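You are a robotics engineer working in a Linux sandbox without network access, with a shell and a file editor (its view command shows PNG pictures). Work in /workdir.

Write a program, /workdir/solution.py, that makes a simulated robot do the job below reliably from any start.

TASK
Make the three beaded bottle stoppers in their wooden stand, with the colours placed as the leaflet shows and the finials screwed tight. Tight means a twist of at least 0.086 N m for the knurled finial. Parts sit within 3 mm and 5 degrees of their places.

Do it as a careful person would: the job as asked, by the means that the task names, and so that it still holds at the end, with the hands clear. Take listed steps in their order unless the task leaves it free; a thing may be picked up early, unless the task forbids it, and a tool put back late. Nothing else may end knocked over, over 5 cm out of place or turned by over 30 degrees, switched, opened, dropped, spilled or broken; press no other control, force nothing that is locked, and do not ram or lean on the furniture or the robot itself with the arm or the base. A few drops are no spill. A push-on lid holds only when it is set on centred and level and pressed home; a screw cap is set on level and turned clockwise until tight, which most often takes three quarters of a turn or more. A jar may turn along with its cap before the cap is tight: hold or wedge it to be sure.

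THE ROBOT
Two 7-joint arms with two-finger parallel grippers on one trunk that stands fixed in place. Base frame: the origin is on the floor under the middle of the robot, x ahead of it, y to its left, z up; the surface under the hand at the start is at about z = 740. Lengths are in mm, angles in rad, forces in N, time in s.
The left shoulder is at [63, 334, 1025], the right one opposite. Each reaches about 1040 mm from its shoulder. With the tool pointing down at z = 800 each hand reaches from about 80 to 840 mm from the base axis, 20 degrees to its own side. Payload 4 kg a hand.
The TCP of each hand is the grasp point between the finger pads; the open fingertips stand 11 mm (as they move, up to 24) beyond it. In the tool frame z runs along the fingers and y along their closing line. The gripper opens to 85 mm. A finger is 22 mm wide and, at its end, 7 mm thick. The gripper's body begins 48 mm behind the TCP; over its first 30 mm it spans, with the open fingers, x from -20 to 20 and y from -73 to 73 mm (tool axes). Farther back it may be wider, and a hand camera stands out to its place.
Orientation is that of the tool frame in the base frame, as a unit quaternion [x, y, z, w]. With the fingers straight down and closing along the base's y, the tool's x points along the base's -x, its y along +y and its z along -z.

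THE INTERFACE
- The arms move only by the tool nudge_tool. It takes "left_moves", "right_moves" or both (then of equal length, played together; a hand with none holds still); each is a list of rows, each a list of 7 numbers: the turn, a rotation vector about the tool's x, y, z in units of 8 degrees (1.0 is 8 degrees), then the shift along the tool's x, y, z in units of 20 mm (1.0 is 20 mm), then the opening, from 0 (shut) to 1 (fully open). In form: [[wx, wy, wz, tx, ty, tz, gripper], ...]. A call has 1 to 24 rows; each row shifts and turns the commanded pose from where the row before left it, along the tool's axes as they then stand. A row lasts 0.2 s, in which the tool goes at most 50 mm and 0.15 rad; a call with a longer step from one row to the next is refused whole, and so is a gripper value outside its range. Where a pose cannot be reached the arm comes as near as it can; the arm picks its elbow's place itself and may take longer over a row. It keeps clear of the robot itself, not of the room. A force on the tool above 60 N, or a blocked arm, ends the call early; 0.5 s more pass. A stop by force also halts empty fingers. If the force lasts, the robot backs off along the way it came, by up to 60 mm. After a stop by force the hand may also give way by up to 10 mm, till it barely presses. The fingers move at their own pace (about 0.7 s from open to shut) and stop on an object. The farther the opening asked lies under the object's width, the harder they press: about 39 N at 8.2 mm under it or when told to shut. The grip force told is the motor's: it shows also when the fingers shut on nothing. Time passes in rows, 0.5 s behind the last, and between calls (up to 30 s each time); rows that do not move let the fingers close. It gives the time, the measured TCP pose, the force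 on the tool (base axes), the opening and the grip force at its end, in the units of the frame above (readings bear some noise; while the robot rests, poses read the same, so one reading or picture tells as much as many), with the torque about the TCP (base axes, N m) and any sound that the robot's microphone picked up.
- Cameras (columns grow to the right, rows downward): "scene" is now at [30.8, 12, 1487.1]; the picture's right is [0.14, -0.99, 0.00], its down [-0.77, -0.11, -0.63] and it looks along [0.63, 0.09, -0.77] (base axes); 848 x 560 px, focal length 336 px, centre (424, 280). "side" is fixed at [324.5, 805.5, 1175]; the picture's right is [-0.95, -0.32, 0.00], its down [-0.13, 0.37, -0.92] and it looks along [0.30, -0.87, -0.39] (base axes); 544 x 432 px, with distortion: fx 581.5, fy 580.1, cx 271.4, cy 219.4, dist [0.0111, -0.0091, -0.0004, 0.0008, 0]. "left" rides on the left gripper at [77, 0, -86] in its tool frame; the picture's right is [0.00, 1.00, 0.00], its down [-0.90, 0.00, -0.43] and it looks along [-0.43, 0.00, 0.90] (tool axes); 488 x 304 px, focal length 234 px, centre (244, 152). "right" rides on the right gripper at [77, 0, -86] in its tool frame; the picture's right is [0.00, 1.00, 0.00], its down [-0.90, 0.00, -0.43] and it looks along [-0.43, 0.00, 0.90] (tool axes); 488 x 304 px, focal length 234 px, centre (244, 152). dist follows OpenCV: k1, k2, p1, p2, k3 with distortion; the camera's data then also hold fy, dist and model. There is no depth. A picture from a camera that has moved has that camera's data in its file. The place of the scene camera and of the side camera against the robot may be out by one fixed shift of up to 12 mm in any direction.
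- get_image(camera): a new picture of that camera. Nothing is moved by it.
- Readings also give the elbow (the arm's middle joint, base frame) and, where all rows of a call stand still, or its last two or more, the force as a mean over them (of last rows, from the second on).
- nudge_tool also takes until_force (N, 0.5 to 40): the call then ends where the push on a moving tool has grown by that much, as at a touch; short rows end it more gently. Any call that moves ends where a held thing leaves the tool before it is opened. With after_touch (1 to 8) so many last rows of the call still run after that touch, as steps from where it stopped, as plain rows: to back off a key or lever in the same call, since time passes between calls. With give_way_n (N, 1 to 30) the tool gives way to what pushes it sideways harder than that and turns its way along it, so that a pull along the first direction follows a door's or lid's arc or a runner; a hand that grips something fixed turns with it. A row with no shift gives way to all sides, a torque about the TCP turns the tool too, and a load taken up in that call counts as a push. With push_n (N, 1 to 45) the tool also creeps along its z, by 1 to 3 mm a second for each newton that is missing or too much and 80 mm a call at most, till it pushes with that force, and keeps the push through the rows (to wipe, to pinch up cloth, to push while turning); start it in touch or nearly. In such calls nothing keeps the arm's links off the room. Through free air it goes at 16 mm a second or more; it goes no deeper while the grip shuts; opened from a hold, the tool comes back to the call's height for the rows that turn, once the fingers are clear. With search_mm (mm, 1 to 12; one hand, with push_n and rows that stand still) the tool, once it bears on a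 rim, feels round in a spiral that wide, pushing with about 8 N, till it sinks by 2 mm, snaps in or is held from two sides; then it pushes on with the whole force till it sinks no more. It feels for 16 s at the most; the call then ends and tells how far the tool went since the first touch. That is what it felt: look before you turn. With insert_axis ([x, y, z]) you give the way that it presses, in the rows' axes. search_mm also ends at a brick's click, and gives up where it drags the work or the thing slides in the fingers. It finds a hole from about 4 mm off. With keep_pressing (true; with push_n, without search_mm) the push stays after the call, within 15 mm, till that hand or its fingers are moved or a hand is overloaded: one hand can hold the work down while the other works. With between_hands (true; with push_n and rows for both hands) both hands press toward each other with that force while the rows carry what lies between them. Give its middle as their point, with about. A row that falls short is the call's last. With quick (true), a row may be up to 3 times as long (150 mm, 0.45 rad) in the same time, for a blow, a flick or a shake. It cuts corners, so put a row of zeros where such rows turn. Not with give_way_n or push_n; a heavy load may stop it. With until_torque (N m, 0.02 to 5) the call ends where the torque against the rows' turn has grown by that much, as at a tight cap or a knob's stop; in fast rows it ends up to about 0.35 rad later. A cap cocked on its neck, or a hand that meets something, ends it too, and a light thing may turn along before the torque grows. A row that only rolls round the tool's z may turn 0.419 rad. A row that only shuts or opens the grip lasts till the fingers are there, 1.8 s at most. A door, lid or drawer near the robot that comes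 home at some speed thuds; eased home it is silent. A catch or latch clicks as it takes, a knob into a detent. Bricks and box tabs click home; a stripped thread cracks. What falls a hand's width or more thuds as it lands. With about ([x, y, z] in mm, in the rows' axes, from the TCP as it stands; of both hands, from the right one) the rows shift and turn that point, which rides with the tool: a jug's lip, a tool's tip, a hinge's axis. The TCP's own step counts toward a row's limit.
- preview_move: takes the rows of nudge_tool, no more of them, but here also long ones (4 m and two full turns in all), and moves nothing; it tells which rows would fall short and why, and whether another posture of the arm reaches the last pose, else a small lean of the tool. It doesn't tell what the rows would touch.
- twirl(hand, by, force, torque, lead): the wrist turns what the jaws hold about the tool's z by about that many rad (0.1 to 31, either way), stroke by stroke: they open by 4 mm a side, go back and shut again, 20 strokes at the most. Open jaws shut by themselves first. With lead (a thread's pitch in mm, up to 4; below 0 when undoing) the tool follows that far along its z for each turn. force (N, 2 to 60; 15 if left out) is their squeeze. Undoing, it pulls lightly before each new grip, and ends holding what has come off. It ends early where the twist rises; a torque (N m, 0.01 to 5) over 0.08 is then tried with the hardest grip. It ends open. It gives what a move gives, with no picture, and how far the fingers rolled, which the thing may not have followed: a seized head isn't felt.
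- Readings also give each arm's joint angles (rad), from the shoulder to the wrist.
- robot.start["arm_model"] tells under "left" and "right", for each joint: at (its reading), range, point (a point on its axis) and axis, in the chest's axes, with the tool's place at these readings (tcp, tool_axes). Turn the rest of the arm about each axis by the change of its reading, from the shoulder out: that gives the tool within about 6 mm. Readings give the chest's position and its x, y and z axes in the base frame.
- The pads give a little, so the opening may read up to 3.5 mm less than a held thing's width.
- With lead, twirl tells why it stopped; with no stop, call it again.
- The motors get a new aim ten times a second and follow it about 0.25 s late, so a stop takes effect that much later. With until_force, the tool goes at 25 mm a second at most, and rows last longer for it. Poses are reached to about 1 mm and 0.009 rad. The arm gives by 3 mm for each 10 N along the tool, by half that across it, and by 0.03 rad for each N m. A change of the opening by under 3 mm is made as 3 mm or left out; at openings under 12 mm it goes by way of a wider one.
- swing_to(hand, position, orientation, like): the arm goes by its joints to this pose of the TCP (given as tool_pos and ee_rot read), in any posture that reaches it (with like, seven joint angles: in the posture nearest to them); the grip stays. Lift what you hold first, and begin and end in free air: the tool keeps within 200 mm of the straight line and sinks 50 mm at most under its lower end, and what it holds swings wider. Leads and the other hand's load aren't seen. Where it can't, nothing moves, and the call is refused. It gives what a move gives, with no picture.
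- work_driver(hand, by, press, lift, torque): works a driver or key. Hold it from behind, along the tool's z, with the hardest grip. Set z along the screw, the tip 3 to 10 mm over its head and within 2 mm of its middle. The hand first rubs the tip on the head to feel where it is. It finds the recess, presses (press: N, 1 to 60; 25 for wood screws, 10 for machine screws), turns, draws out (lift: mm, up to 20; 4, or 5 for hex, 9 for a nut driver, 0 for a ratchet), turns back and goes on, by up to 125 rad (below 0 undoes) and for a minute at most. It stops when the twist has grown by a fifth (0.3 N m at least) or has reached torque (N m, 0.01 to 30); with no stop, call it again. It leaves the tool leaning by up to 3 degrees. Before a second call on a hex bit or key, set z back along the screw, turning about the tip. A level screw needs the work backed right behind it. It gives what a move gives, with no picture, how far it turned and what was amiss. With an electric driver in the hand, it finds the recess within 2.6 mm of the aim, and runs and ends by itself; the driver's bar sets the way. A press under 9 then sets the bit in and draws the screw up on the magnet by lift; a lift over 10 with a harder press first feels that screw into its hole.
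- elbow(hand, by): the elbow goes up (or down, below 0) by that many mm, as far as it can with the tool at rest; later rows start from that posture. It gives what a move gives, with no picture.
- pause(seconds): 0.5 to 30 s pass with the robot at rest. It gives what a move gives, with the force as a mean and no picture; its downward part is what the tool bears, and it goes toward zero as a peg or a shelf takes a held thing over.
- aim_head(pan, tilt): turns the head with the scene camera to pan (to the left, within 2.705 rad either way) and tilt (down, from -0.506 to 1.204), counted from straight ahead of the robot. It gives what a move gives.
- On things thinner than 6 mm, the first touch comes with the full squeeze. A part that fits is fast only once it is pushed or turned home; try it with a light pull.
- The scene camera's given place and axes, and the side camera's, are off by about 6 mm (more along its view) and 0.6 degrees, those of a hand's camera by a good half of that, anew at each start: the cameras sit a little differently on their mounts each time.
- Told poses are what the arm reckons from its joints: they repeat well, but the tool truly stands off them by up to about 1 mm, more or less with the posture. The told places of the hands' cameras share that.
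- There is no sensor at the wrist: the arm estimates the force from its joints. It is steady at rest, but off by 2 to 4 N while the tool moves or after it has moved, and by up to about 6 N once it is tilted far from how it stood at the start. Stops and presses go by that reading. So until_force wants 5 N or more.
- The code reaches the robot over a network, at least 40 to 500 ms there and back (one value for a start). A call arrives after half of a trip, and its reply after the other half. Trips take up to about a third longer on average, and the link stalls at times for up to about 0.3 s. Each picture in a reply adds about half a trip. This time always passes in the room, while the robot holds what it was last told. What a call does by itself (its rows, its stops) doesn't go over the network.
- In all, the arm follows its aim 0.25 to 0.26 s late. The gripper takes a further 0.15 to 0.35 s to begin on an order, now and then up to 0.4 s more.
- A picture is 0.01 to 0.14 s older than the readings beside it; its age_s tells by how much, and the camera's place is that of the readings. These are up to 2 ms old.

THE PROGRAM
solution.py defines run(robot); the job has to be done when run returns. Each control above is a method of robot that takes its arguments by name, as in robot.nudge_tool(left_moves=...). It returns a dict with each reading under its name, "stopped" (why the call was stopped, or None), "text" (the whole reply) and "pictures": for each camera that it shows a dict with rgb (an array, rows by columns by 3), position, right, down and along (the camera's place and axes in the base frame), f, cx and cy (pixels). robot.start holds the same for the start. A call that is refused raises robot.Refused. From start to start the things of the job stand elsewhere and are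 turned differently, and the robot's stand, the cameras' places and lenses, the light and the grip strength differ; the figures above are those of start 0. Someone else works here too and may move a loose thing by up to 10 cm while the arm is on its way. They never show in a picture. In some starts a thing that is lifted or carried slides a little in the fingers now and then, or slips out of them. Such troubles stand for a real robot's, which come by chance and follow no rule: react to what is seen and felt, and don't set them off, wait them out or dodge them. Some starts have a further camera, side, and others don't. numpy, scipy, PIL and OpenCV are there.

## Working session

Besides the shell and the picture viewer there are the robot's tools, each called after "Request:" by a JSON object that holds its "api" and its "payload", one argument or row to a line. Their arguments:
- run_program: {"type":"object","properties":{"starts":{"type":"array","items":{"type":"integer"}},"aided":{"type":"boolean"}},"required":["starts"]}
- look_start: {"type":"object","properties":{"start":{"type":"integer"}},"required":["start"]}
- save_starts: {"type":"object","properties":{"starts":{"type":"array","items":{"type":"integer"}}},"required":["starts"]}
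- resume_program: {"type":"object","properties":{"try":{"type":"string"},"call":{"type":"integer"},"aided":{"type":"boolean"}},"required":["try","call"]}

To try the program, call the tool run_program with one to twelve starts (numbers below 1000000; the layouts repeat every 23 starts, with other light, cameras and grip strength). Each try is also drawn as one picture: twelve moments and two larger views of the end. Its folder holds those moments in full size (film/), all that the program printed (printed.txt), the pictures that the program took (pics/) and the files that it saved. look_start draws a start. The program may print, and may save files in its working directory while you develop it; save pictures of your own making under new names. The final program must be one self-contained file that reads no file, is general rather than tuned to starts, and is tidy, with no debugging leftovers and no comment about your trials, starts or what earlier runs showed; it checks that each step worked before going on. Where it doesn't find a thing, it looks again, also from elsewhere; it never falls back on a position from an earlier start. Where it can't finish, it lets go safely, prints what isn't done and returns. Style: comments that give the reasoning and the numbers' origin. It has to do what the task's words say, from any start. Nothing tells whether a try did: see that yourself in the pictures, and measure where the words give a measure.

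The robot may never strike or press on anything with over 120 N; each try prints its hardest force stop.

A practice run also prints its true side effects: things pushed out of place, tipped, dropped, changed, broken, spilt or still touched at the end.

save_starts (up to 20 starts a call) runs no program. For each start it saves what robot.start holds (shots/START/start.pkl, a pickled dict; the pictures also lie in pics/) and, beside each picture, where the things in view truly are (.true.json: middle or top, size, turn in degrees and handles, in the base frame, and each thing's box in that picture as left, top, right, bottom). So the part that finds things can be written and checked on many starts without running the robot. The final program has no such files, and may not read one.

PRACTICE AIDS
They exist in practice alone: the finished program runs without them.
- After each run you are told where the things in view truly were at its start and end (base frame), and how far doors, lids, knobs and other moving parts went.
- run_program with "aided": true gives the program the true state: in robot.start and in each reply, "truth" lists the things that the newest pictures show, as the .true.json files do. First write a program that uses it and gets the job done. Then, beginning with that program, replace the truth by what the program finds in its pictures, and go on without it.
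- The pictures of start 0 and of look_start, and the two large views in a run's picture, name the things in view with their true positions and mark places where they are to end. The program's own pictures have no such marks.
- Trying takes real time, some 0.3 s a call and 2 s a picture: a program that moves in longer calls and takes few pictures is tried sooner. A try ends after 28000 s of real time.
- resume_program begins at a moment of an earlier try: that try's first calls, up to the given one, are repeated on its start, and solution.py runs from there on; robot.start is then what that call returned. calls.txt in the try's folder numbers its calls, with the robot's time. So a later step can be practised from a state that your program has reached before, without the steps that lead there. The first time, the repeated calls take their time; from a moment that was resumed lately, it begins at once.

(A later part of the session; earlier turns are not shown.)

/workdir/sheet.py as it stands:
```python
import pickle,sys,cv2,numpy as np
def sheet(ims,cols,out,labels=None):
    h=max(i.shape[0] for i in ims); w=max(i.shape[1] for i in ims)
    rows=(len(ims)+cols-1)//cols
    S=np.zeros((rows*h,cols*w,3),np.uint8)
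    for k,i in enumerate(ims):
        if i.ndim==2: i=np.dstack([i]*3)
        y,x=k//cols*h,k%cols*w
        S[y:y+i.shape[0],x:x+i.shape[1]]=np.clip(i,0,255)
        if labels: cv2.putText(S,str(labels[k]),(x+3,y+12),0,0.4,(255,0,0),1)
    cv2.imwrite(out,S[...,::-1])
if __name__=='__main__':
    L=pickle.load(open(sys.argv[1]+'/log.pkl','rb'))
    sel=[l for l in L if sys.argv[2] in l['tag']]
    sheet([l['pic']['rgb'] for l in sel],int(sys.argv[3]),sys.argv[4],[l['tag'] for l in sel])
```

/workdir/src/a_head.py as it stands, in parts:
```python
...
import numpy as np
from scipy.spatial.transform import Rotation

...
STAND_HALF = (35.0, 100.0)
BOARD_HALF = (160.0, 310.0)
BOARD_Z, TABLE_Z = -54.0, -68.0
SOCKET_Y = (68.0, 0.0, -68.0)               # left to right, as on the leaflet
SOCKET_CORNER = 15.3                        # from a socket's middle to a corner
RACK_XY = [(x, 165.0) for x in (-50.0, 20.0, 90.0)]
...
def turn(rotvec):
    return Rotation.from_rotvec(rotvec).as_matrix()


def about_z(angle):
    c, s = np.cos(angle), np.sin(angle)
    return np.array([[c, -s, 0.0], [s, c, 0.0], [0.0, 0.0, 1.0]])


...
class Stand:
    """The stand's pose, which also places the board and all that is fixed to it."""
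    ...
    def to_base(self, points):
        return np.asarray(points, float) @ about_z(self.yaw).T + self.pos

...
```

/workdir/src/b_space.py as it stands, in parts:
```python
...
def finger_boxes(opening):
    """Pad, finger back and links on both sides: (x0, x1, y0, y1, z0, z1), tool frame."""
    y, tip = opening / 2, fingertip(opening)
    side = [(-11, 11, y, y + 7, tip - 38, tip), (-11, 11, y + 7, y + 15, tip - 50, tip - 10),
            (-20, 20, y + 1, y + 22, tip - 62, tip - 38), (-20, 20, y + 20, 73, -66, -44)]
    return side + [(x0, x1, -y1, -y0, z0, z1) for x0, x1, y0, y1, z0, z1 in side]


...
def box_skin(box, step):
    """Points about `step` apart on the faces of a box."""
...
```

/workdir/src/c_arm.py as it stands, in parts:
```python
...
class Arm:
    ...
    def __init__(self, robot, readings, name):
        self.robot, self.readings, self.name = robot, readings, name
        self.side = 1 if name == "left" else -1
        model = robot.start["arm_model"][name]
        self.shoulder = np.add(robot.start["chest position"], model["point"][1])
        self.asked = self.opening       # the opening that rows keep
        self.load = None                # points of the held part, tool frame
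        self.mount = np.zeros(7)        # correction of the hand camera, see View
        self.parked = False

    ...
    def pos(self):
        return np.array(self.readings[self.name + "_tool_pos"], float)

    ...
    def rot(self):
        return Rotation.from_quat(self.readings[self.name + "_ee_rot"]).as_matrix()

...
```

View /workdir/v/a.png

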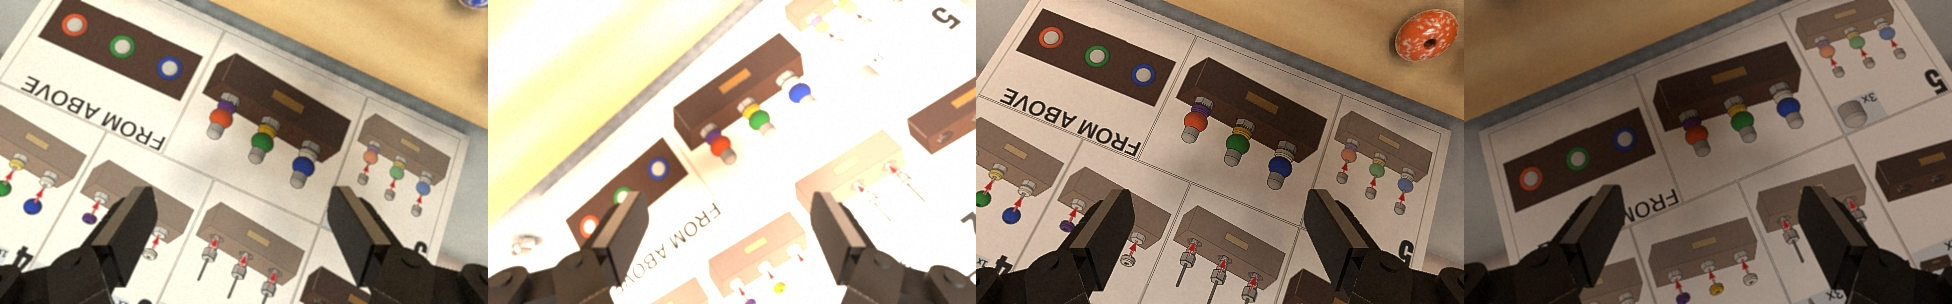

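View /workdir/v/b.png

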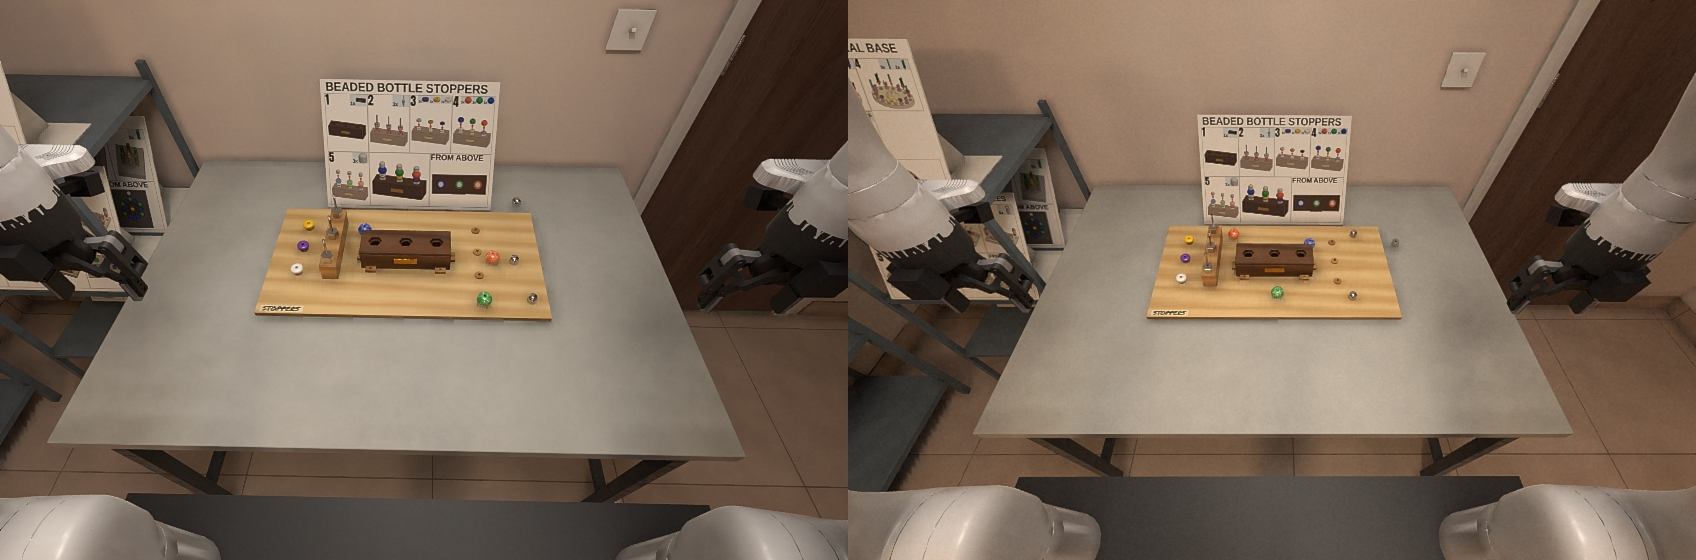

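Request:
{"api": "run_program", "payload": {
  "starts": [1,2,3,7,8,18,20],
  "aided": true
}}

```text
start 1: the program ran to its end; ended at 325 s after 143 calls; force stops 0; side effects: none; picture: runs/015_start1/film.png
truly, at the start (base frame, mm): stopper blank middle [753.0, 105.0, 810.0], turned -90.0 degrees; white disc bead middle [613.0, 180.0, 766.0], turned -90.0 degrees; blue swirl bead middle [753.0, -127.0, 767.0], turned 82.0 degrees; stopper blank middle [683.0, 105.0, 810.0], turned -90.0 degrees; yellow disc bead middle [753.0, 180.0, 766.0], turned -90.0 degrees; green swirl bead middle [572.0, -49.0, 767.0], turned 127.0 degrees; stopper blank middle [613.0, 105.0, 810.0], turned -90.0 degrees; purple disc bead middle [683.0, 180.0, 766.0], turned -90.0 degrees; orange swirl bead middle [777.0, -13.0, 767.0], turned -154.0 degrees; knurled finial middle [649.0, -422.0, 751.0], turned 9.0 degrees; knurled finial middle [740.0, -345.0, 764.0], turned 172.0 degrees; knurled finial middle [546.0, -154.0, 764.0], turned -121.0 degrees; stopper stand middle [663.0, -60.0, 781.0], turned -90.0 degrees; stopper board middle [663.0, -60.0, 769.0], turned -90.0 degrees
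truly, at the end (base frame, mm): stopper blank middle [753.0, 105.0, 810.0], turned -90.0 degrees; white disc bead middle [613.0, 180.0, 766.0], turned -90.0 degrees; blue swirl bead middle [753.0, -127.0, 767.0], turned 82.0 degrees; stopper blank middle [683.0, 105.0, 810.0], turned -90.0 degrees; yellow disc bead middle [753.0, 180.0, 766.0], turned -90.0 degrees; green swirl bead middle [572.0, -49.0, 767.0], turned 127.0 degrees; stopper blank middle [613.0, 105.0, 810.0], turned -90.0 degrees; purple disc bead middle [683.0, 180.0, 766.0], turned -90.0 degrees; orange swirl bead middle [777.0, -13.0, 767.0], turned -154.0 degrees; knurled finial middle [649.0, -422.0, 751.0], turned 9.0 degrees; knurled finial middle [740.0, -345.0, 764.0], turned 172.0 degrees; knurled finial middle [546.0, -154.0, 764.0], turned -121.0 degrees; stopper stand middle [663.0, -60.0, 781.0], turned -90.0 degrees; stopper board middle [663.0, -60.0, 769.0], turned -90.0 degrees; stopper leaflet middle [941.0, -112.0, 873.0], turned -91.0 degrees
[ 330.   400.1 1059.9] [-0.037, -0.072, 0.208, 1.881, 0.014, 1.328, 0.243]
[ 330.  -399.6 1060.5] [-0.061, -0.066, 0.182, 1.876, 0.014, 1.333, 0.241]
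[] [663.0, -60.0, 781.0]
leaflet 0.8726646259971648 [811.61442868 -23.94880675 907.58577761] [[-0.54487971 -0.60566891  0.57988901]
 [-0.83105194  0.48212865 -0.27731687]
 [-0.1116189  -0.63302222 -0.76604444]] [-0.72918192 -0.01783821  0.68408737] 1.7453292519943298
leaflet 0.7330382858376184 [829.09083335 -79.27040176 922.78318707] [[-0.84473388  0.2966385   0.44545513]
 [ 0.39634147  0.90605748  0.14823386]
 [-0.35963608  0.3017705  -0.88294759]] [-0.70323957 -0.00654221  0.71092285] -2.443460952792061
real 196.58578443527222

start 2: the program ran to its end; ended at 313 s after 133 calls; force stops 0; side effects: none; picture: runs/015_start2/film.png
truly, at the start (base frame, mm): stopper blank middle [753.0, 105.0, 810.0], turned -90.0 degrees; white disc bead middle [613.0, 180.0, 766.0], turned -90.0 degrees; blue swirl bead middle [793.0, -62.0, 767.0], turned -49.0 degrees; stopper blank middle [683.0, 105.0, 810.0], turned -90.0 degrees; yellow disc bead middle [753.0, 180.0, 766.0], turned -90.0 degrees; green swirl bead middle [612.0, -419.0, 753.0], turned 156.0 degrees; stopper blank middle [613.0, 105.0, 810.0], turned -90.0 degrees; purple disc bead middle [683.0, 180.0, 766.0], turned -90.0 degrees; orange swirl bead middle [742.0, -151.0, 767.0], turned -131.0 degrees; knurled finial middle [635.0, -259.0, 764.0], turned -86.0 degrees; knurled finial middle [760.0, -422.0, 750.0], turned 0.0 degrees; knurled finial middle [548.0, -85.0, 764.0], turned 66.0 degrees; stopper stand middle [663.0, -60.0, 781.0], turned -90.0 degrees; stopper board middle [663.0, -60.0, 769.0], turned -90.0 degrees
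truly, at the end (base frame, mm): stopper blank middle [753.0, 105.0, 810.0], turned -90.0 degrees; white disc bead middle [613.0, 180.0, 766.0], turned -90.0 degrees; blue swirl bead middle [793.0, -62.0, 767.0], turned -49.0 degrees; stopper blank middle [683.0, 105.0, 810.0], turned -90.0 degrees; yellow disc bead middle [753.0, 180.0, 766.0], turned -90.0 degrees; green swirl bead middle [612.0, -419.0, 753.0], turned 156.0 degrees; stopper blank middle [613.0, 105.0, 810.0], turned -90.0 degrees; purple disc bead middle [683.0, 180.0, 766.0], turned -90.0 degrees; orange swirl bead middle [742.0, -151.0, 767.0], turned -131.0 degrees; knurled finial middle [635.0, -259.0, 764.0], turned -86.0 degrees; knurled finial middle [760.0, -422.0, 750.0], turned 0.0 degrees; knurled finial middle [548.0, -85.0, 764.0], turned 66.0 degrees; stopper stand middle [663.0, -60.0, 781.0], turned -90.0 degrees; stopper board middle [663.0, -60.0, 769.0], turned -90.0 degrees; stopper leaflet middle [941.0, -63.0, 873.0], turned -89.0 degrees
[ 329.7  400.2 1060.4] [-0.021, -0.07, 0.22, 1.88, 0.017, 1.332, 0.239]
[ 329.7 -399.4 1060.1] [-0.023, -0.073, 0.215, 1.881, 0.019, 1.328, 0.234]
[] [663.0, -60.0, 781.0]
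leaflet 0.8726646259971648 [811.61936997 -23.93847598 907.58577761] [[-0.5449936  -0.60560284  0.579851  ]
 [-0.83097725  0.48221165 -0.27739634]
 [-0.1116189  -0.63302222 -0.76604444]] [-0.72918435 -0.01773828  0.68408737] 1.7453292519943293
leaflet 0.7330382858376184 [829.08386271 -79.24944174 922.78318707] [[-0.84459038  0.29696641  0.44550875]
 [ 0.39664717  0.90595006  0.14807263]
 [-0.35963608  0.3017705  -0.88294759]] [-0.70324189 -0.00628768  0.71092285] -2.443460952792061
real 187.35450887680054

start 3: the program ran to its end; ended at 294 s after 134 calls; force stops 0; side effects: none; picture: runs/015_start3/film.png
truly, at the start (base frame, mm): stopper blank middle [703.0, 255.0, 810.0], turned -90.0 degrees; white disc bead middle [563.0, 330.0, 766.0], turned -90.0 degrees; blue swirl bead middle [743.0, 192.0, 767.0], turned 81.0 degrees; stopper blank middle [633.0, 255.0, 810.0], turned -90.0 degrees; yellow disc bead middle [703.0, 330.0, 766.0], turned -90.0 degrees; green swirl bead middle [519.0, -161.0, 767.0], turned 98.0 degrees; stopper blank middle [563.0, 255.0, 810.0], turned -90.0 degrees; purple disc bead middle [633.0, 330.0, 766.0], turned -90.0 degrees; orange swirl bead middle [751.0, -96.0, 767.0], turned 18.0 degrees; knurled finial middle [824.0, -185.0, 750.0], turned -90.0 degrees; knurled finial middle [723.0, -152.0, 764.0], turned 93.0 degrees; knurled finial middle [492.0, -61.0, 764.0], turned -79.0 degrees; stopper stand middle [613.0, 90.0, 781.0], turned -90.0 degrees; stopper board middle [613.0, 90.0, 769.0], turned -90.0 degrees
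truly, at the end (base frame, mm): stopper blank middle [703.0, 255.0, 810.0], turned -90.0 degrees; white disc bead middle [563.0, 330.0, 766.0], turned -90.0 degrees; blue swirl bead middle [743.0, 192.0, 767.0], turned 81.0 degrees; stopper blank middle [633.0, 255.0, 810.0], turned -90.0 degrees; yellow disc bead middle [703.0, 330.0, 766.0], turned -90.0 degrees; green swirl bead middle [519.0, -161.0, 767.0], turned 98.0 degrees; stopper blank middle [563.0, 255.0, 810.0], turned -90.0 degrees; purple disc bead middle [633.0, 330.0, 766.0], turned -90.0 degrees; orange swirl bead middle [751.0, -96.0, 767.0], turned 18.0 degrees; knurled finial middle [824.0, -185.0, 750.0], turned -90.0 degrees; knurled finial middle [723.0, -152.0, 764.0], turned 93.0 degrees; knurled finial middle [492.0, -61.0, 764.0], turned -79.0 degrees; stopper stand middle [613.0, 90.0, 781.0], turned -90.0 degrees; stopper board middle [613.0, 90.0, 769.0], turned -90.0 degrees; stopper leaflet middle [886.0, 90.0, 873.0], turned -90.0 degrees
[ 329.8  400.1 1060. ] [-0.052, -0.068, 0.19, 1.88, 0.016, 1.332, 0.239]
[ 329.8 -400.2 1060.2] [-0.002, -0.073, 0.237, 1.881, 0.017, 1.33, 0.234]
[] [613.0, 90.0, 781.0]
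leaflet 0.7330382858376184 [778.75788006 108.23939226 922.78318707] [[-0.83756513 -0.31267562  0.44801631]
 [-0.41127429  0.90064894 -0.14030302]
 [-0.35963608 -0.3017705  -0.88294759]] [-0.7032449  -0.00594236  0.71092285] 2.443460952792061
leaflet 0.6981317007977318 [783.48342039  60.66068043 922.78318707] [[-0.80343629  0.43014095  0.411666  ]
 [ 0.54716473  0.80602488  0.22568707]
 [-0.23473578  0.4065743  -0.88294759]] [-0.65754521 -0.0288544   0.75286236] -2.0943951023931957
real 181.49146270751953

start 7: the program ran to its end; ended at 337 s after 136 calls; force stops 0; side effects: none; picture: runs/015_start7/film.png
truly, at the start (base frame, mm): stopper blank middle [703.0, 255.0, 810.0], turned -90.0 degrees; white disc bead middle [563.0, 330.0, 766.0], turned -90.0 degrees; blue swirl bead middle [752.0, -18.0, 767.0], turned -18.0 degrees; stopper blank middle [633.0, 255.0, 810.0], turned -90.0 degrees; yellow disc bead middle [703.0, 330.0, 766.0], turned -90.0 degrees; green swirl bead middle [529.0, -189.0, 767.0], turned -85.0 degrees; stopper blank middle [563.0, 255.0, 810.0], turned -90.0 degrees; purple disc bead middle [633.0, 330.0, 766.0], turned -90.0 degrees; orange swirl bead middle [688.0, 98.0, 767.0], turned 71.0 degrees; knurled finial middle [822.0, -217.0, 750.0], turned -91.0 degrees; knurled finial middle [591.0, -194.0, 764.0], turned 159.0 degrees; knurled finial middle [543.0, 163.0, 764.0], turned -162.0 degrees; stopper stand middle [613.0, 90.0, 781.0], turned -90.0 degrees; stopper board middle [613.0, 90.0, 769.0], turned -90.0 degrees
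truly, at the end (base frame, mm): stopper blank middle [703.0, 255.0, 810.0], turned -90.0 degrees; white disc bead middle [563.0, 330.0, 766.0], turned -90.0 degrees; blue swirl bead middle [752.0, -18.0, 767.0], turned -18.0 degrees; stopper blank middle [633.0, 255.0, 810.0], turned -90.0 degrees; yellow disc bead middle [703.0, 330.0, 766.0], turned -90.0 degrees; green swirl bead middle [529.0, -189.0, 767.0], turned -85.0 degrees; stopper blank middle [563.0, 255.0, 810.0], turned -90.0 degrees; purple disc bead middle [633.0, 330.0, 766.0], turned -90.0 degrees; orange swirl bead middle [688.0, 98.0, 767.0], turned 71.0 degrees; knurled finial middle [822.0, -217.0, 750.0], turned -91.0 degrees; knurled finial middle [591.0, -194.0, 764.0], turned 159.0 degrees; knurled finial middle [543.0, 163.0, 764.0], turned -162.0 degrees; stopper stand middle [613.0, 90.0, 781.0], turned -90.0 degrees; stopper board middle [613.0, 90.0, 769.0], turned -90.0 degrees; stopper leaflet middle [885.0, 112.0, 873.0], turned -90.0 degrees
[ 330.2  399.8 1059.8] [-0.014, -0.07, 0.223, 1.881, 0.017, 1.328, 0.232]
[ 329.8 -400.2 1060.1] [-0.002, -0.072, 0.234, 1.881, 0.019, 1.33, 0.232]
[] [613.0, 90.0, 781.0]
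leaflet 0.7330382858376184 [778.79137237 108.34599779 922.78318707] [[-0.83831673 -0.31102609  0.44775867]
 [-0.40974009  0.90121992 -0.14112306]
 [-0.35963608 -0.3017705  -0.88294759]] [-0.7032546  -0.00465478  0.71092285] 2.4434609527920617
leaflet 0.6981317007977319 [783.47368413  60.67844691 922.78318707] [[-0.80325461  0.43040849  0.41174089]
 [ 0.5474314   0.80588205  0.22555041]
 [-0.23473578  0.4065743  -0.88294759]] [-0.65755475 -0.02863613  0.75286236] -2.0943951023931953
real 201.08967232704163

start 8: the program ran to its end; ended at 322 s after 131 calls; force stops 0; side effects: none; picture: runs/015_start8/film.png
truly, at the start (base frame, mm): stopper blank middle [753.0, 255.0, 810.0], turned -90.0 degrees; white disc bead middle [613.0, 330.0, 766.0], turned -90.0 degrees; blue swirl bead middle [703.0, -55.0, 767.0], turned 77.0 degrees; stopper blank middle [683.0, 255.0, 810.0], turned -90.0 degrees; yellow disc bead middle [753.0, 330.0, 766.0], turned -90.0 degrees; green swirl bead middle [567.0, -236.0, 753.0], turned 169.0 degrees; stopper blank middle [613.0, 255.0, 810.0], turned -90.0 degrees; purple disc bead middle [683.0, 330.0, 766.0], turned -90.0 degrees; orange swirl bead middle [744.0, -113.0, 767.0], turned -23.0 degrees; knurled finial middle [656.0, -266.0, 750.0], turned 0.0 degrees; knurled finial middle [772.0, -232.0, 750.0], turned 43.0 degrees; knurled finial middle [519.0, -19.0, 764.0], turned -178.0 degrees; stopper stand middle [663.0, 90.0, 781.0], turned -90.0 degrees
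truly, at the end (base frame, mm): stopper blank middle [753.0, 255.0, 810.0], turned -90.0 degrees; white disc bead middle [613.0, 330.0, 766.0], turned -90.0 degrees; stopper blank middle [683.0, 255.0, 810.0], turned -90.0 degrees; yellow disc bead middle [753.0, 330.0, 766.0], turned -90.0 degrees; green swirl bead middle [567.0, -236.0, 753.0], turned 169.0 degrees; stopper blank middle [613.0, 255.0, 810.0], turned -90.0 degrees; purple disc bead middle [683.0, 330.0, 766.0], turned -90.0 degrees; orange swirl bead middle [744.0, -113.0, 767.0], turned -23.0 degrees; knurled finial middle [656.0, -266.0, 750.0], turned 0.0 degrees; knurled finial middle [772.0, -232.0, 750.0], turned 43.0 degrees; knurled finial middle [519.0, -19.0, 764.0], turned -178.0 degrees; stopper stand middle [663.0, 90.0, 781.0], turned -90.0 degrees; stopper board middle [663.0, 90.0, 769.0], turned -90.0 degrees; stopper leaflet middle [936.0, 90.0, 873.0], turned -90.0 degrees
[ 330.4  400.1 1060.5] [-0.063, -0.07, 0.178, 1.88, 0.017, 1.328, 0.239]
[ 330.  -399.7 1060.1] [-0.049, -0.073, 0.192, 1.885, 0.016, 1.325, 0.236]
[] [663.0, 90.0, 781.0]
leaflet 0.7330382858376184 [828.43622919 107.17861212 922.78318707] [[-0.82995757 -0.3289813   0.45049054]
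 [-0.426418    0.8948217  -0.13214317]
 [-0.35963608 -0.3017705  -0.88294759]] [-0.70302098 -0.01871346  0.71092285] 2.443460952792061
leaflet 0.8726646259971648 [812.69399939  51.77316162 907.58577761] [[-0.56880178  0.59140135  0.57158462]
 [ 0.81486548  0.49952709  0.2940526 ]
 [-0.1116189   0.63302222 -0.76604444]] [-0.72939233 -0.00336098  0.68408737] -1.7453292519943295
real 195.41201949119568

start 18: the program ran to its end; ended at 289 s after 138 calls; force stops 0; side effects: none; picture: runs/015_start18/film.png
truly, at the start (base frame, mm): stopper blank middle [753.0, 205.0, 810.0], turned -90.0 degrees; white disc bead middle [613.0, 280.0, 766.0], turned -90.0 degrees; blue swirl bead middle [786.0, -22.0, 767.0], turned -31.0 degrees; stopper blank middle [683.0, 205.0, 810.0], turned -90.0 degrees; yellow disc bead middle [753.0, 280.0, 766.0], turned -90.0 degrees; green swirl bead middle [619.0, -263.0, 767.0], turned -83.0 degrees; stopper blank middle [613.0, 205.0, 810.0], turned -90.0 degrees; purple disc bead middle [683.0, 280.0, 766.0], turned -90.0 degrees; orange swirl bead middle [773.0, 64.0, 767.0], turned -66.0 degrees; knurled finial middle [797.0, -314.0, 750.0], turned -1.0 degrees; knurled finial middle [678.0, -226.0, 764.0], turned 2.0 degrees; knurled finial middle [525.0, -132.0, 764.0], turned -47.0 degrees; stopper stand middle [663.0, 40.0, 781.0], turned -90.0 degrees; stopper board middle [663.0, 40.0, 769.0], turned -90.0 degrees
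truly, at the end (base frame, mm): stopper blank middle [753.0, 205.0, 810.0], turned -90.0 degrees; white disc bead middle [613.0, 280.0, 766.0], turned -90.0 degrees; blue swirl bead middle [786.0, -22.0, 767.0], turned -31.0 degrees; stopper blank middle [683.0, 205.0, 810.0], turned -90.0 degrees; yellow disc bead middle [753.0, 280.0, 766.0], turned -90.0 degrees; green swirl bead middle [619.0, -263.0, 767.0], turned -83.0 degrees; stopper blank middle [613.0, 205.0, 810.0], turned -90.0 degrees; purple disc bead middle [683.0, 280.0, 766.0], turned -90.0 degrees; orange swirl bead middle [773.0, 64.0, 767.0], turned -66.0 degrees; knurled finial middle [793.0, -369.0, 751.0], turned -3.0 degrees; knurled finial middle [678.0, -226.0, 764.0], turned 2.0 degrees; knurled finial middle [525.0, -132.0, 764.0], turned -47.0 degrees; stopper stand middle [663.0, 40.0, 781.0], turned -90.0 degrees; stopper board middle [663.0, 40.0, 769.0], turned -90.0 degrees; stopper leaflet middle [936.0, 40.0, 873.0], turned -90.0 degrees
[ 330.2  400.1 1059.7] [-0.042, -0.068, 0.204, 1.88, 0.012, 1.328, 0.246]
[ 330.1 -399.4 1060.3] [-0.023, -0.07, 0.215, 1.88, 0.016, 1.33, 0.236]
[] [663.0, 40.0, 781.0]
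leaflet 0.7330382858376184 [829.49545823  60.44621337 922.78318707] [[-0.8526334  -0.27811739  0.44234263]
 [-0.37904903  0.91191298 -0.15727856]
 [-0.35963608 -0.3017705  -0.88294759]] [-0.70296032  0.02086829  0.71092285] 2.443460952792061
leaflet 0.8726646259971648 [810.90368277   5.47430809 907.58577761] [[-0.52803265  0.61525567  0.58535629]
 [ 0.84185672  0.4698333   0.26558225]
 [-0.1116189   0.63302222 -0.76604444]] [-0.72867479  0.03251958  0.68408737] -1.7453292519943295
real 176.88504242897034

start 20: the program ran to its end; ended at 280 s after 137 calls; force stops 0; side effects: none; picture: runs/015_start20/film.png
truly, at the start (base frame, mm): stopper blank middle [703.0, 105.0, 810.0], turned -90.0 degrees; white disc bead middle [563.0, 180.0, 766.0], turned -90.0 degrees; blue swirl bead middle [624.0, -200.0, 767.0], turned 83.0 degrees; stopper blank middle [633.0, 105.0, 810.0], turned -90.0 degrees; yellow disc bead middle [703.0, 180.0, 766.0], turned -90.0 degrees; green swirl bead middle [510.0, -265.0, 767.0], turned -2.0 degrees; stopper blank middle [563.0, 105.0, 810.0], turned -90.0 degrees; purple disc bead middle [633.0, 180.0, 766.0], turned -90.0 degrees; orange swirl bead middle [713.0, -172.0, 767.0], turned -73.0 degrees; knurled finial middle [641.0, -426.0, 750.0], turned 176.0 degrees; knurled finial middle [748.0, -365.0, 764.0], turned 121.0 degrees; knurled finial middle [512.0, -312.0, 764.0], turned -76.0 degrees; stopper stand middle [613.0, -60.0, 781.0], turned -90.0 degrees; stopper board middle [613.0, -60.0, 769.0], turned -90.0 degrees
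truly, at the end (base frame, mm): stopper blank middle [703.0, 105.0, 810.0], turned -90.0 degrees; white disc bead middle [563.0, 180.0, 766.0], turned -90.0 degrees; blue swirl bead middle [624.0, -200.0, 767.0], turned 83.0 degrees; stopper blank middle [633.0, 105.0, 810.0], turned -90.0 degrees; yellow disc bead middle [703.0, 180.0, 766.0], turned -90.0 degrees; green swirl bead middle [510.0, -265.0, 767.0], turned -2.0 degrees; stopper blank middle [563.0, 105.0, 810.0], turned -90.0 degrees; purple disc bead middle [633.0, 180.0, 766.0], turned -90.0 degrees; orange swirl bead middle [713.0, -172.0, 767.0], turned -73.0 degrees; knurled finial middle [641.0, -426.0, 750.0], turned 176.0 degrees; knurled finial middle [748.0, -365.0, 764.0], turned 121.0 degrees; knurled finial middle [512.0, -312.0, 764.0], turned -76.0 degrees; stopper stand middle [613.0, -60.0, 781.0], turned -90.0 degrees; stopper board middle [613.0, -60.0, 769.0], turned -90.0 degrees; stopper leaflet middle [886.0, -60.0, 873.0], turned -90.0 degrees
[ 330.   400.2 1060.2] [-0.045, -0.07, 0.197, 1.88, 0.014, 1.328, 0.241]
[ 329.5 -400.  1060.3] [-0.068, -0.07, 0.173, 1.881, 0.016, 1.33, 0.236]
[] [613.0, -60.0, 781.0]
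leaflet 0.6981317007977318 [782.60508333 -32.32306003 922.78318707] [[-0.78620087 -0.45476462  0.41842244]
 [-0.57165314  0.79239288 -0.21289954]
 [-0.23473578 -0.4065743  -0.88294759]] [-0.65812198  0.00858651  0.75286236] 2.0943951023931953
leaflet 0.7330382858376184 [779.42738848 -80.25374949 922.78318707] [[-0.85136073  0.28116613  0.44286624]
 [ 0.38189892  0.91097759  0.15579807]
 [-0.35963608  0.3017705  -0.88294759]] [-0.70302619 -0.01851681  0.71092285] -2.443460952792061
real 171.827486038208
```

```bash
cd /workdir && cat > data.py <<'E'
import pickle,glob,numpy as np
RUNS=['014_start4','014_start10']+['015_start%d'%s for s in (1,2,3,7,8,18,20)]
_c={}
def load(r):
    if r not in _c: _c[r]=pickle.load(open(f'runs/{r}/log.pkl','rb'))
    return _c[r]
def proj(p,X):
    d=np.asarray(X,float)-p['position']; z=d@np.array(p['along'])
    return np.stack([p['cx']+p['f']*(d@np.array(p['right']))/z,p['cy']+p['f']*(d@np.array(p['down']))/z],-1)
E
python - <<'E'
from data import *
from sheet import sheet
import cv2
ims=[];lab=[]
for r in RUNS:
    L=load(r)
    for l in L:
        if l['tag'].startswith('look finial'):
            c=np.array(l['tag'].split('[')[1][:-1].split(),float)
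            t=min([t for t in l['truth'] if 'finial' in t['name']],key=lambda t:np.linalg.norm(t['centre']-c))
            if t['tilt']==0 and r not in('015_start8','015_start7'): continue
            u,v=proj(l['pic'],t['centre'])
            im=cv2.getRectSubPix(l['pic']['rgb'],(54,54),(float(u),float(v)))
            ims.append(cv2.resize(im,None,fx=4,fy=4,interpolation=cv2.INTER_CUBIC)); lab.append(f"{r[9:]} t{t['tilt']} y{t['yaw']} cam{np.degrees(np.arctan2(l['rot'][1,0],l['rot'][0,0])):.0f}")
sheet(ims,8,'v/a.png',lab)
E
```

```text
(no output)
```

View /workdir/v/a.png

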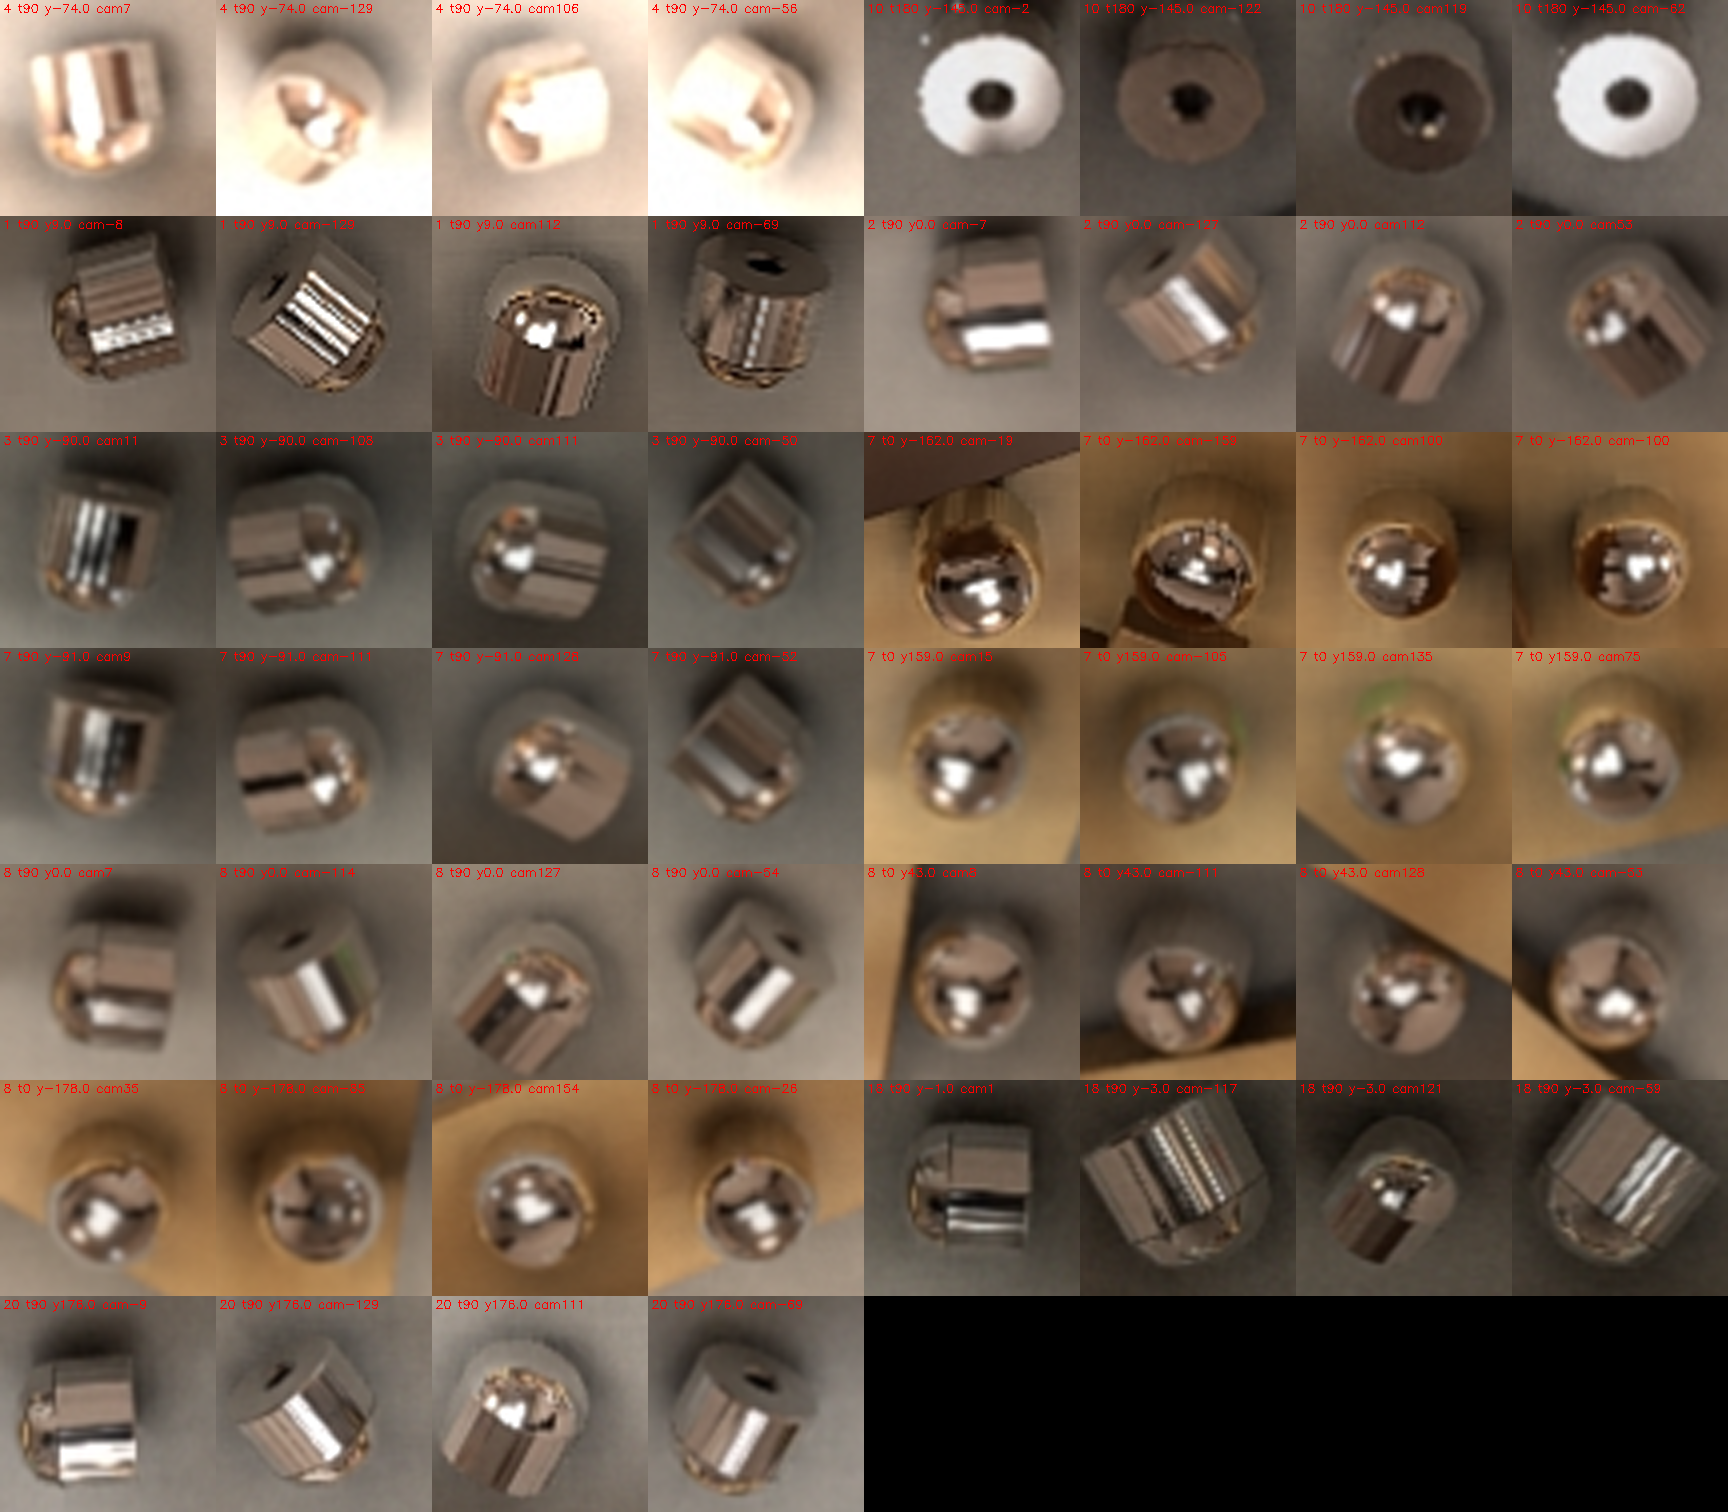

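```bash
cd /workdir && cat > src/d_vision.py <<'E'

# ---------------------------------------------------------------- pictures
class View:
    """A picture, its camera, and the edges in it."""

    def __init__(self, picture, arm=None):
        self.rgb, self.arm = picture["rgb"], arm
        self.told_eye = np.array(picture["position"], float)
        self.told_axes = np.array([picture[k] for k in ("right", "down", "along")], float)
        self.focal, self.centre = picture["f"], np.array([picture["cx"], picture["cy"]]) - 0.5
        self.open = np.ones(self.rgb.shape[:2], np.uint8)       # 0 where the fingers are
        if arm:
            for box in finger_boxes(arm.opening):
                corners = self.project(arm.pos + box_skin(box, 99) @ arm.rot.T)
                cv2.fillConvexPoly(self.open, cv2.convexHull(corners.astype(np.int32)), 0)
            self.open = cv2.erode(self.open, np.ones((13, 13), np.uint8))
        # Logarithms make contrasts independent of exposure, colour cast and shade.
        self.log = np.log(cv2.GaussianBlur(self.rgb.astype(np.float32), (0, 0), 0.8) + 12)
        gx, gy = (cv2.Scharr(self.log, -1, dx, 1 - dx, scale=1 / 32) for dx in (1, 0))
        xx, xy, yy = (gx * gx).mean(2), (gx * gy).mean(2), (gy * gy).mean(2)
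        # Each edge becomes a vector at twice its angle, so its polarity drops out, and of
        # length about 1 however strong it is, so chrome's faint rim counts like its glints.
        energy = xx + yy + G0 ** 2
        scale = np.sqrt(energy * cv2.GaussianBlur(energy, (0, 0), SIG))
        self.edges = np.dstack([xx - yy, 2 * xy]) * (self.open / scale)[..., None]

    @property
    def mount(self):
        """Shift and turn of the camera from its told place, in its own axes."""
        return self.arm.mount if self.arm else np.zeros(6)

    @property
    def eye(self):
        return self.told_eye + self.mount[:3] @ self.told_axes

    def project(self, points):
        local = (points - self.eye) @ (turn(self.mount[3:]) @ self.told_axes).T
        return self.centre + self.focal * local[..., :2] / np.maximum(local[..., 2:], 10.0)

    @staticmethod
    def sample(image, pixels):
        """Values at an (m, n, 2) array of pixels; 0 outside the picture."""
        return cv2.remap(image, pixels.astype(np.float32), None, cv2.INTER_LINEAR)

    def match(self, lines, weights, shifts):
        """For each shift of the lines (n, 2, 3): how many pixels of edge run along them."""
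        pixels = self.project(lines.reshape(-1, 3) + shifts[:, None]).reshape(len(shifts), -1, 2, 2)
        dx, dy = np.moveaxis(pixels[:, :, 1] - pixels[:, :, 0], -1, 0)
        found = self.sample(self.edges, pixels.mean(2))
        along = found[..., 0] * (dy * dy - dx * dx) - found[..., 1] * 2 * dx * dy
        return along / (np.hypot(dx, dy) + 1e-6) @ weights


def chop(corners, step, closed=True):
    """A polygon's sides as short lines."""
    corners = np.array(corners, float)
    lines = []
    for a, b in zip(corners, np.roll(corners, -1, 0) if closed else corners[1:]):
        points = np.linspace(a, b, int(np.linalg.norm(b - a) / step) + 2)
        lines.append(np.stack([points[:-1], points[1:]], 1))
    return np.vstack(lines)


def rectangle(half, z):
    return [(sx * half[0], sy * half[1], z) for sx, sy in ((1, 1), (-1, 1), (-1, -1), (1, -1))]


def grid(reach, step, height=0.0):
    """Shifts on a grid about zero."""
    across, up = (np.arange(-int(r / step), int(r / step) + 1) * step for r in (reach, height))
    return np.array(list(itertools.product(across, across, up)), float)


HEXAGON = np.array([about_z(k * np.pi / 3) @ (0, SOCKET_CORNER, 0) for k in range(6)])
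STAND_LINES = np.vstack([chop(rectangle(STAND_HALF, 0), 4)]
                        + [chop(HEXAGON + (0, y, 0), 4) for y in SOCKET_Y])
BOARD_LINES = chop(rectangle(BOARD_HALF, BOARD_Z), 20)


def find_stand(view):
    """Searches the head's picture for the outlines of the board and of the stand's top."""
    lines = np.vstack([BOARD_LINES, chop(rectangle(STAND_HALF, 0), 14)])
    weights, best = np.ones(len(lines)), None
    middle = np.array([620.0, 0.0, SURFACE_Z - TABLE_Z])
    shifts = grid(300, 6) * (0.6, 1, 0) + middle
    for yaw in np.radians(np.arange(-21, 22, 1.5)):
        scores = view.match(lines @ about_z(yaw).T, weights, shifts)
        if not best or scores.max() > best[0]:
            best = scores.max(), Stand(shifts[scores.argmax()], yaw)
    return best


def fit_stand(views, stand, arm):
    """The stand's place and the camera's mount that best explain the views."""
    weights = np.ones(len(STAND_LINES))
    shifts = grid(30, 2)
    scores = sum(v.match(stand.to_base(STAND_LINES), weights, shifts) for v in views)
    start = stand.pos + shifts[scores.argmax()]
    units = np.array([1, 1, 1, 0.01, 1, 1, 1, 0.005, 0.005, 0.005])
    spread = np.array([1e3, 1e3, ZS, 1e3, 3, 3, 3, 0.006, 0.006, 0.006])

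    def pose(x):
        x = x * units
        arm.mount = x[4:]
        return Stand(start + x[:3], stand.yaw + x[3])

    x = np.zeros(10)
    for reach in (8, 6, 4, 3, 2, 2):
        aims = []
        for view in views:
            pixels = view.project(pose(x).to_base(STAND_LINES))
            along = pixels[:, 1] - pixels[:, 0]
            along /= np.linalg.norm(along, axis=1, keepdims=True)
            normal, middle = along[:, ::-1] * (1, -1), pixels.mean(1)
            steps = np.arange(-reach, reach + 0.1, 0.25)
            found = view.sample(view.edges, middle + steps[:, None, None] * normal)
            strength = found[..., 0] * (normal[:, 0] ** 2 - normal[:, 1] ** 2) + found[..., 1] * 2 * normal.prod(1)
            peak = np.maximum(strength - 0.75 * strength.max(0), 0) + 1e-9
            aims.append((normal, middle + (steps @ peak / peak.sum(0))[:, None] * normal, strength.max(0) > 0.6))

        def misfit(x):
            middles = pose(x).to_base(STAND_LINES.mean(1))
            gaps = [((v.project(middles) - aim) * normal).sum(1)[seen] for v, (normal, aim, seen) in zip(views, aims)]
            return np.concatenate(gaps + [x * units / spread] * 8)

        fit = least_squares(misfit, x, loss="cauchy", f_scale=reach / 4, diff_step=None)
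        x = fit.x
    return pose(x), np.mean(np.abs(fit.fun[:-80]) < 0.7), len(fit.fun[:-80]) / len(views) / len(STAND_LINES)
G0, SIG, ZS = 0.015, 2.0, 0.01
E
python - <<'E'
s=open('/workdir/src/a_head.py').read()
s=s.replace("from scipy.spatial.transform","from scipy.optimize import least_squares\nfrom scipy.spatial.transform")
s=s.replace("BOARD_Z, TABLE_Z = -54.0, -68.0\n","BOARD_Z, TABLE_Z = -54.0, -68.0\nSURFACE_Z = 740.0                           # the table in the base frame, until it is felt\n")
open('/workdir/src/a_head.py','w').write(s)
s=open('/workdir/src/c_arm.py').read()
s=s.replace("np.zeros(7) ","np.zeros(6) ")
open('/workdir/src/c_arm.py','w').write(s)
E
cat > dev.py <<'E'
import numpy as np,cv2,time,sys
np.set_printoptions(precision=2,suppress=True,linewidth=170)
exec(''.join(open('/workdir/src/'+f).read() for f in ('a_head.py','b_space.py','c_arm.py','d_vision.py','e_plan.py')))
from data import *
from sheet import sheet
class FakeArm:
    def __init__(s): s.mount=np.zeros(6)
def views_of(r,arms=None):
    L=load(r); arms=arms or {'left':FakeArm(),'right':FakeArm()}
    out=[]
    for l in L:
        a=None
        if not l['tag'].startswith('scene'):
            a=arms[l['arm']]; a.pos,a.rot,a.opening=l['pos'],l['rot'],l['opening']
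        v=View(l['pic'],a); v.tag=l['tag']; v.name=l['arm']; v.truth=l['truth']; out.append(v)
    return out,arms
def true_stand(V):
    for v in V:
        for t in v.truth:
            if t['name']=='stopper stand': return Stand(np.add(t['centre'],(0,0,27)),0)
def draw(v,lines,sc=2,col=(255,0,255),im=None):
    if im is None: im=cv2.resize(v.rgb,None,fx=sc,fy=sc,interpolation=cv2.INTER_CUBIC)
    for p in ((v.project(lines.mean(1))+.5)*sc-.5): cv2.circle(im,(int(round(p[0])),int(round(p[1]))),0,col,-1)
    return im
E
cat > x1.py <<'E'
from dev import *
ims=[]
for r in RUNS:
    V,arms=views_of(r); ts=true_stand(V)
    t=time.time(); sc,st=find_stand(V[0]); print(r,'scene',round(sc),st.pos-ts.pos,np.degrees(st.yaw),round(time.time()-t,1))
    st.pos[2]=808
    for n,a in arms.items():
        t=time.time()
        vs=[v for v in V if v.tag=='calib' and v.name==n]
        s2,q,c=fit_stand(vs,st,a)
        print('   ',n,s2.pos-ts.pos,round(np.degrees(s2.yaw),2),a.mount[:3],np.degrees(a.mount[3:]),round(q,2),round(c,2),round(time.time()-t,1))
        if r==RUNS[2]:
            for v in vs[:2]:
                im=draw(v,s2.to_base(STAND_LINES)); m=cv2.resize(v.open,None,fx=2,fy=2); im[m==0]=im[m==0]//2+(0,60,0); ims.append(im)
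sheet(ims,2,'v/a.png')
E
python x1.py
```

```text
014_start4 scene 1079 [14.6  2.   0. ] -1.5000000000000002 6.4
    left [ 0.25 -0.5  -0.  ] 0.16 [0.96 2.24 3.62] [0.71 0.04 0.06] 0.77 0.94 0.3
    right [-1.11  0.16 -0.  ] 0.25 [ 1.07  0.27 -3.33] [ 0.03 -0.15  0.09] 0.66 0.94 0.3
014_start10 scene 998 [-10.6   4.    0. ] 0.0 7.1
    left [-1.72  1.51 -0.  ] -0.01 [0.14 2.59 3.2 ] [-0.02 -0.01  0.  ] 0.72 0.93 0.2
    right [ 0.8  -0.61 -0.  ] -0.25 [-1.61  4.61  7.7 ] [0.46 0.25 0.04] 0.7 0.92 0.3
015_start1 scene 814 [14.6 -6.   0. ] 0.0 6.2
    left [-1.58  0.04 -0.  ] 0.01 [-1.39  0.07 -3.61] [-0.12  0.06  0.03] 0.75 0.97 0.2
    right [ 0.25  0.13 -0.  ] 0.15 [-1.    0.62  6.31] [-0.01 -0.02 -0.  ] 0.65 0.94 0.2
015_start2 scene 991 [7.4 6.  0. ] 0.0 6.4
    left [ 1.28 -0.27 -0.  ] 0.31 [ 0.93  2.23 -3.96] [ 0.01 -0.05 -0.11] 0.76 0.96 0.2
    right [-0.82  0.35 -0.  ] -0.41 [-0.16  3.04  3.61] [-0.02  0.56  0.04] 0.68 0.93 0.2
015_start3 scene 915 [-0.2 12.   0. ] 0.0 6.6
    left [ 0.03 -0.89 -0.  ] -0.29 [-0.06  0.75 -0.04] [0.65 0.37 0.04] 0.75 0.96 0.2
    right [-0.76 -0.17 -0.  ] 0.03 [ 1.52 -0.33  0.97] [-0.04 -0.01  0.06] 0.7 0.96 0.2
015_start7 scene 894 [17.8  0.   0. ] 0.0 6.5
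    left [-1.61 -0.03 -0.  ] 0.35 [-0.77 -3.86  2.05] [0.01 0.12 0.03] 0.75 0.96 0.2
    right [ 0.43  0.9  -0.  ] 0.12 [ 0.36 -0.54 -3.12] [-0.01  0.17  0.05] 0.71 0.96 0.2
015_start8 scene 743 [7.4 0.  0. ] 0.0 6.4
    left [-0.05  1.16 -0.  ] 0.01 [-1.27 -0.12 -2.5 ] [0.19 0.06 0.01] 0.78 0.96 0.2
    right [ 0.05  0.   -0.  ] -0.1 [-0.3  -2.37 -4.78] [-0.07 -0.23 -0.02] 0.69 0.95 0.2
015_start18 scene 907 [  0.2 -22.    0. ] 0.0 6.6
    left [-0.58 -1.18 -0.  ] -0.23 [ 0.73 -1.34  3.79] [0.1  0.05 0.03] 0.77 0.95 0.2
    right [-0.59  0.52  0.  ] 0.06 [ 0.16  0.38 -0.23] [0.06 0.   0.02] 0.72 0.96 0.2
015_start20 scene 1014 [10.6 -6.   0. ] 0.0 7.1
    left [-0.77 -1.15 -0.  ] 0.15 [ 1.49 -1.73  0.07] [ 0.13 -0.11 -0.03] 0.74 0.95 0.2
    right [-1.16  1.61 -0.  ] -0.09 [ 3.27 -1.77 -2.01] [ 0.02 -0.03  0.01] 0.67 0.97 0.3
```

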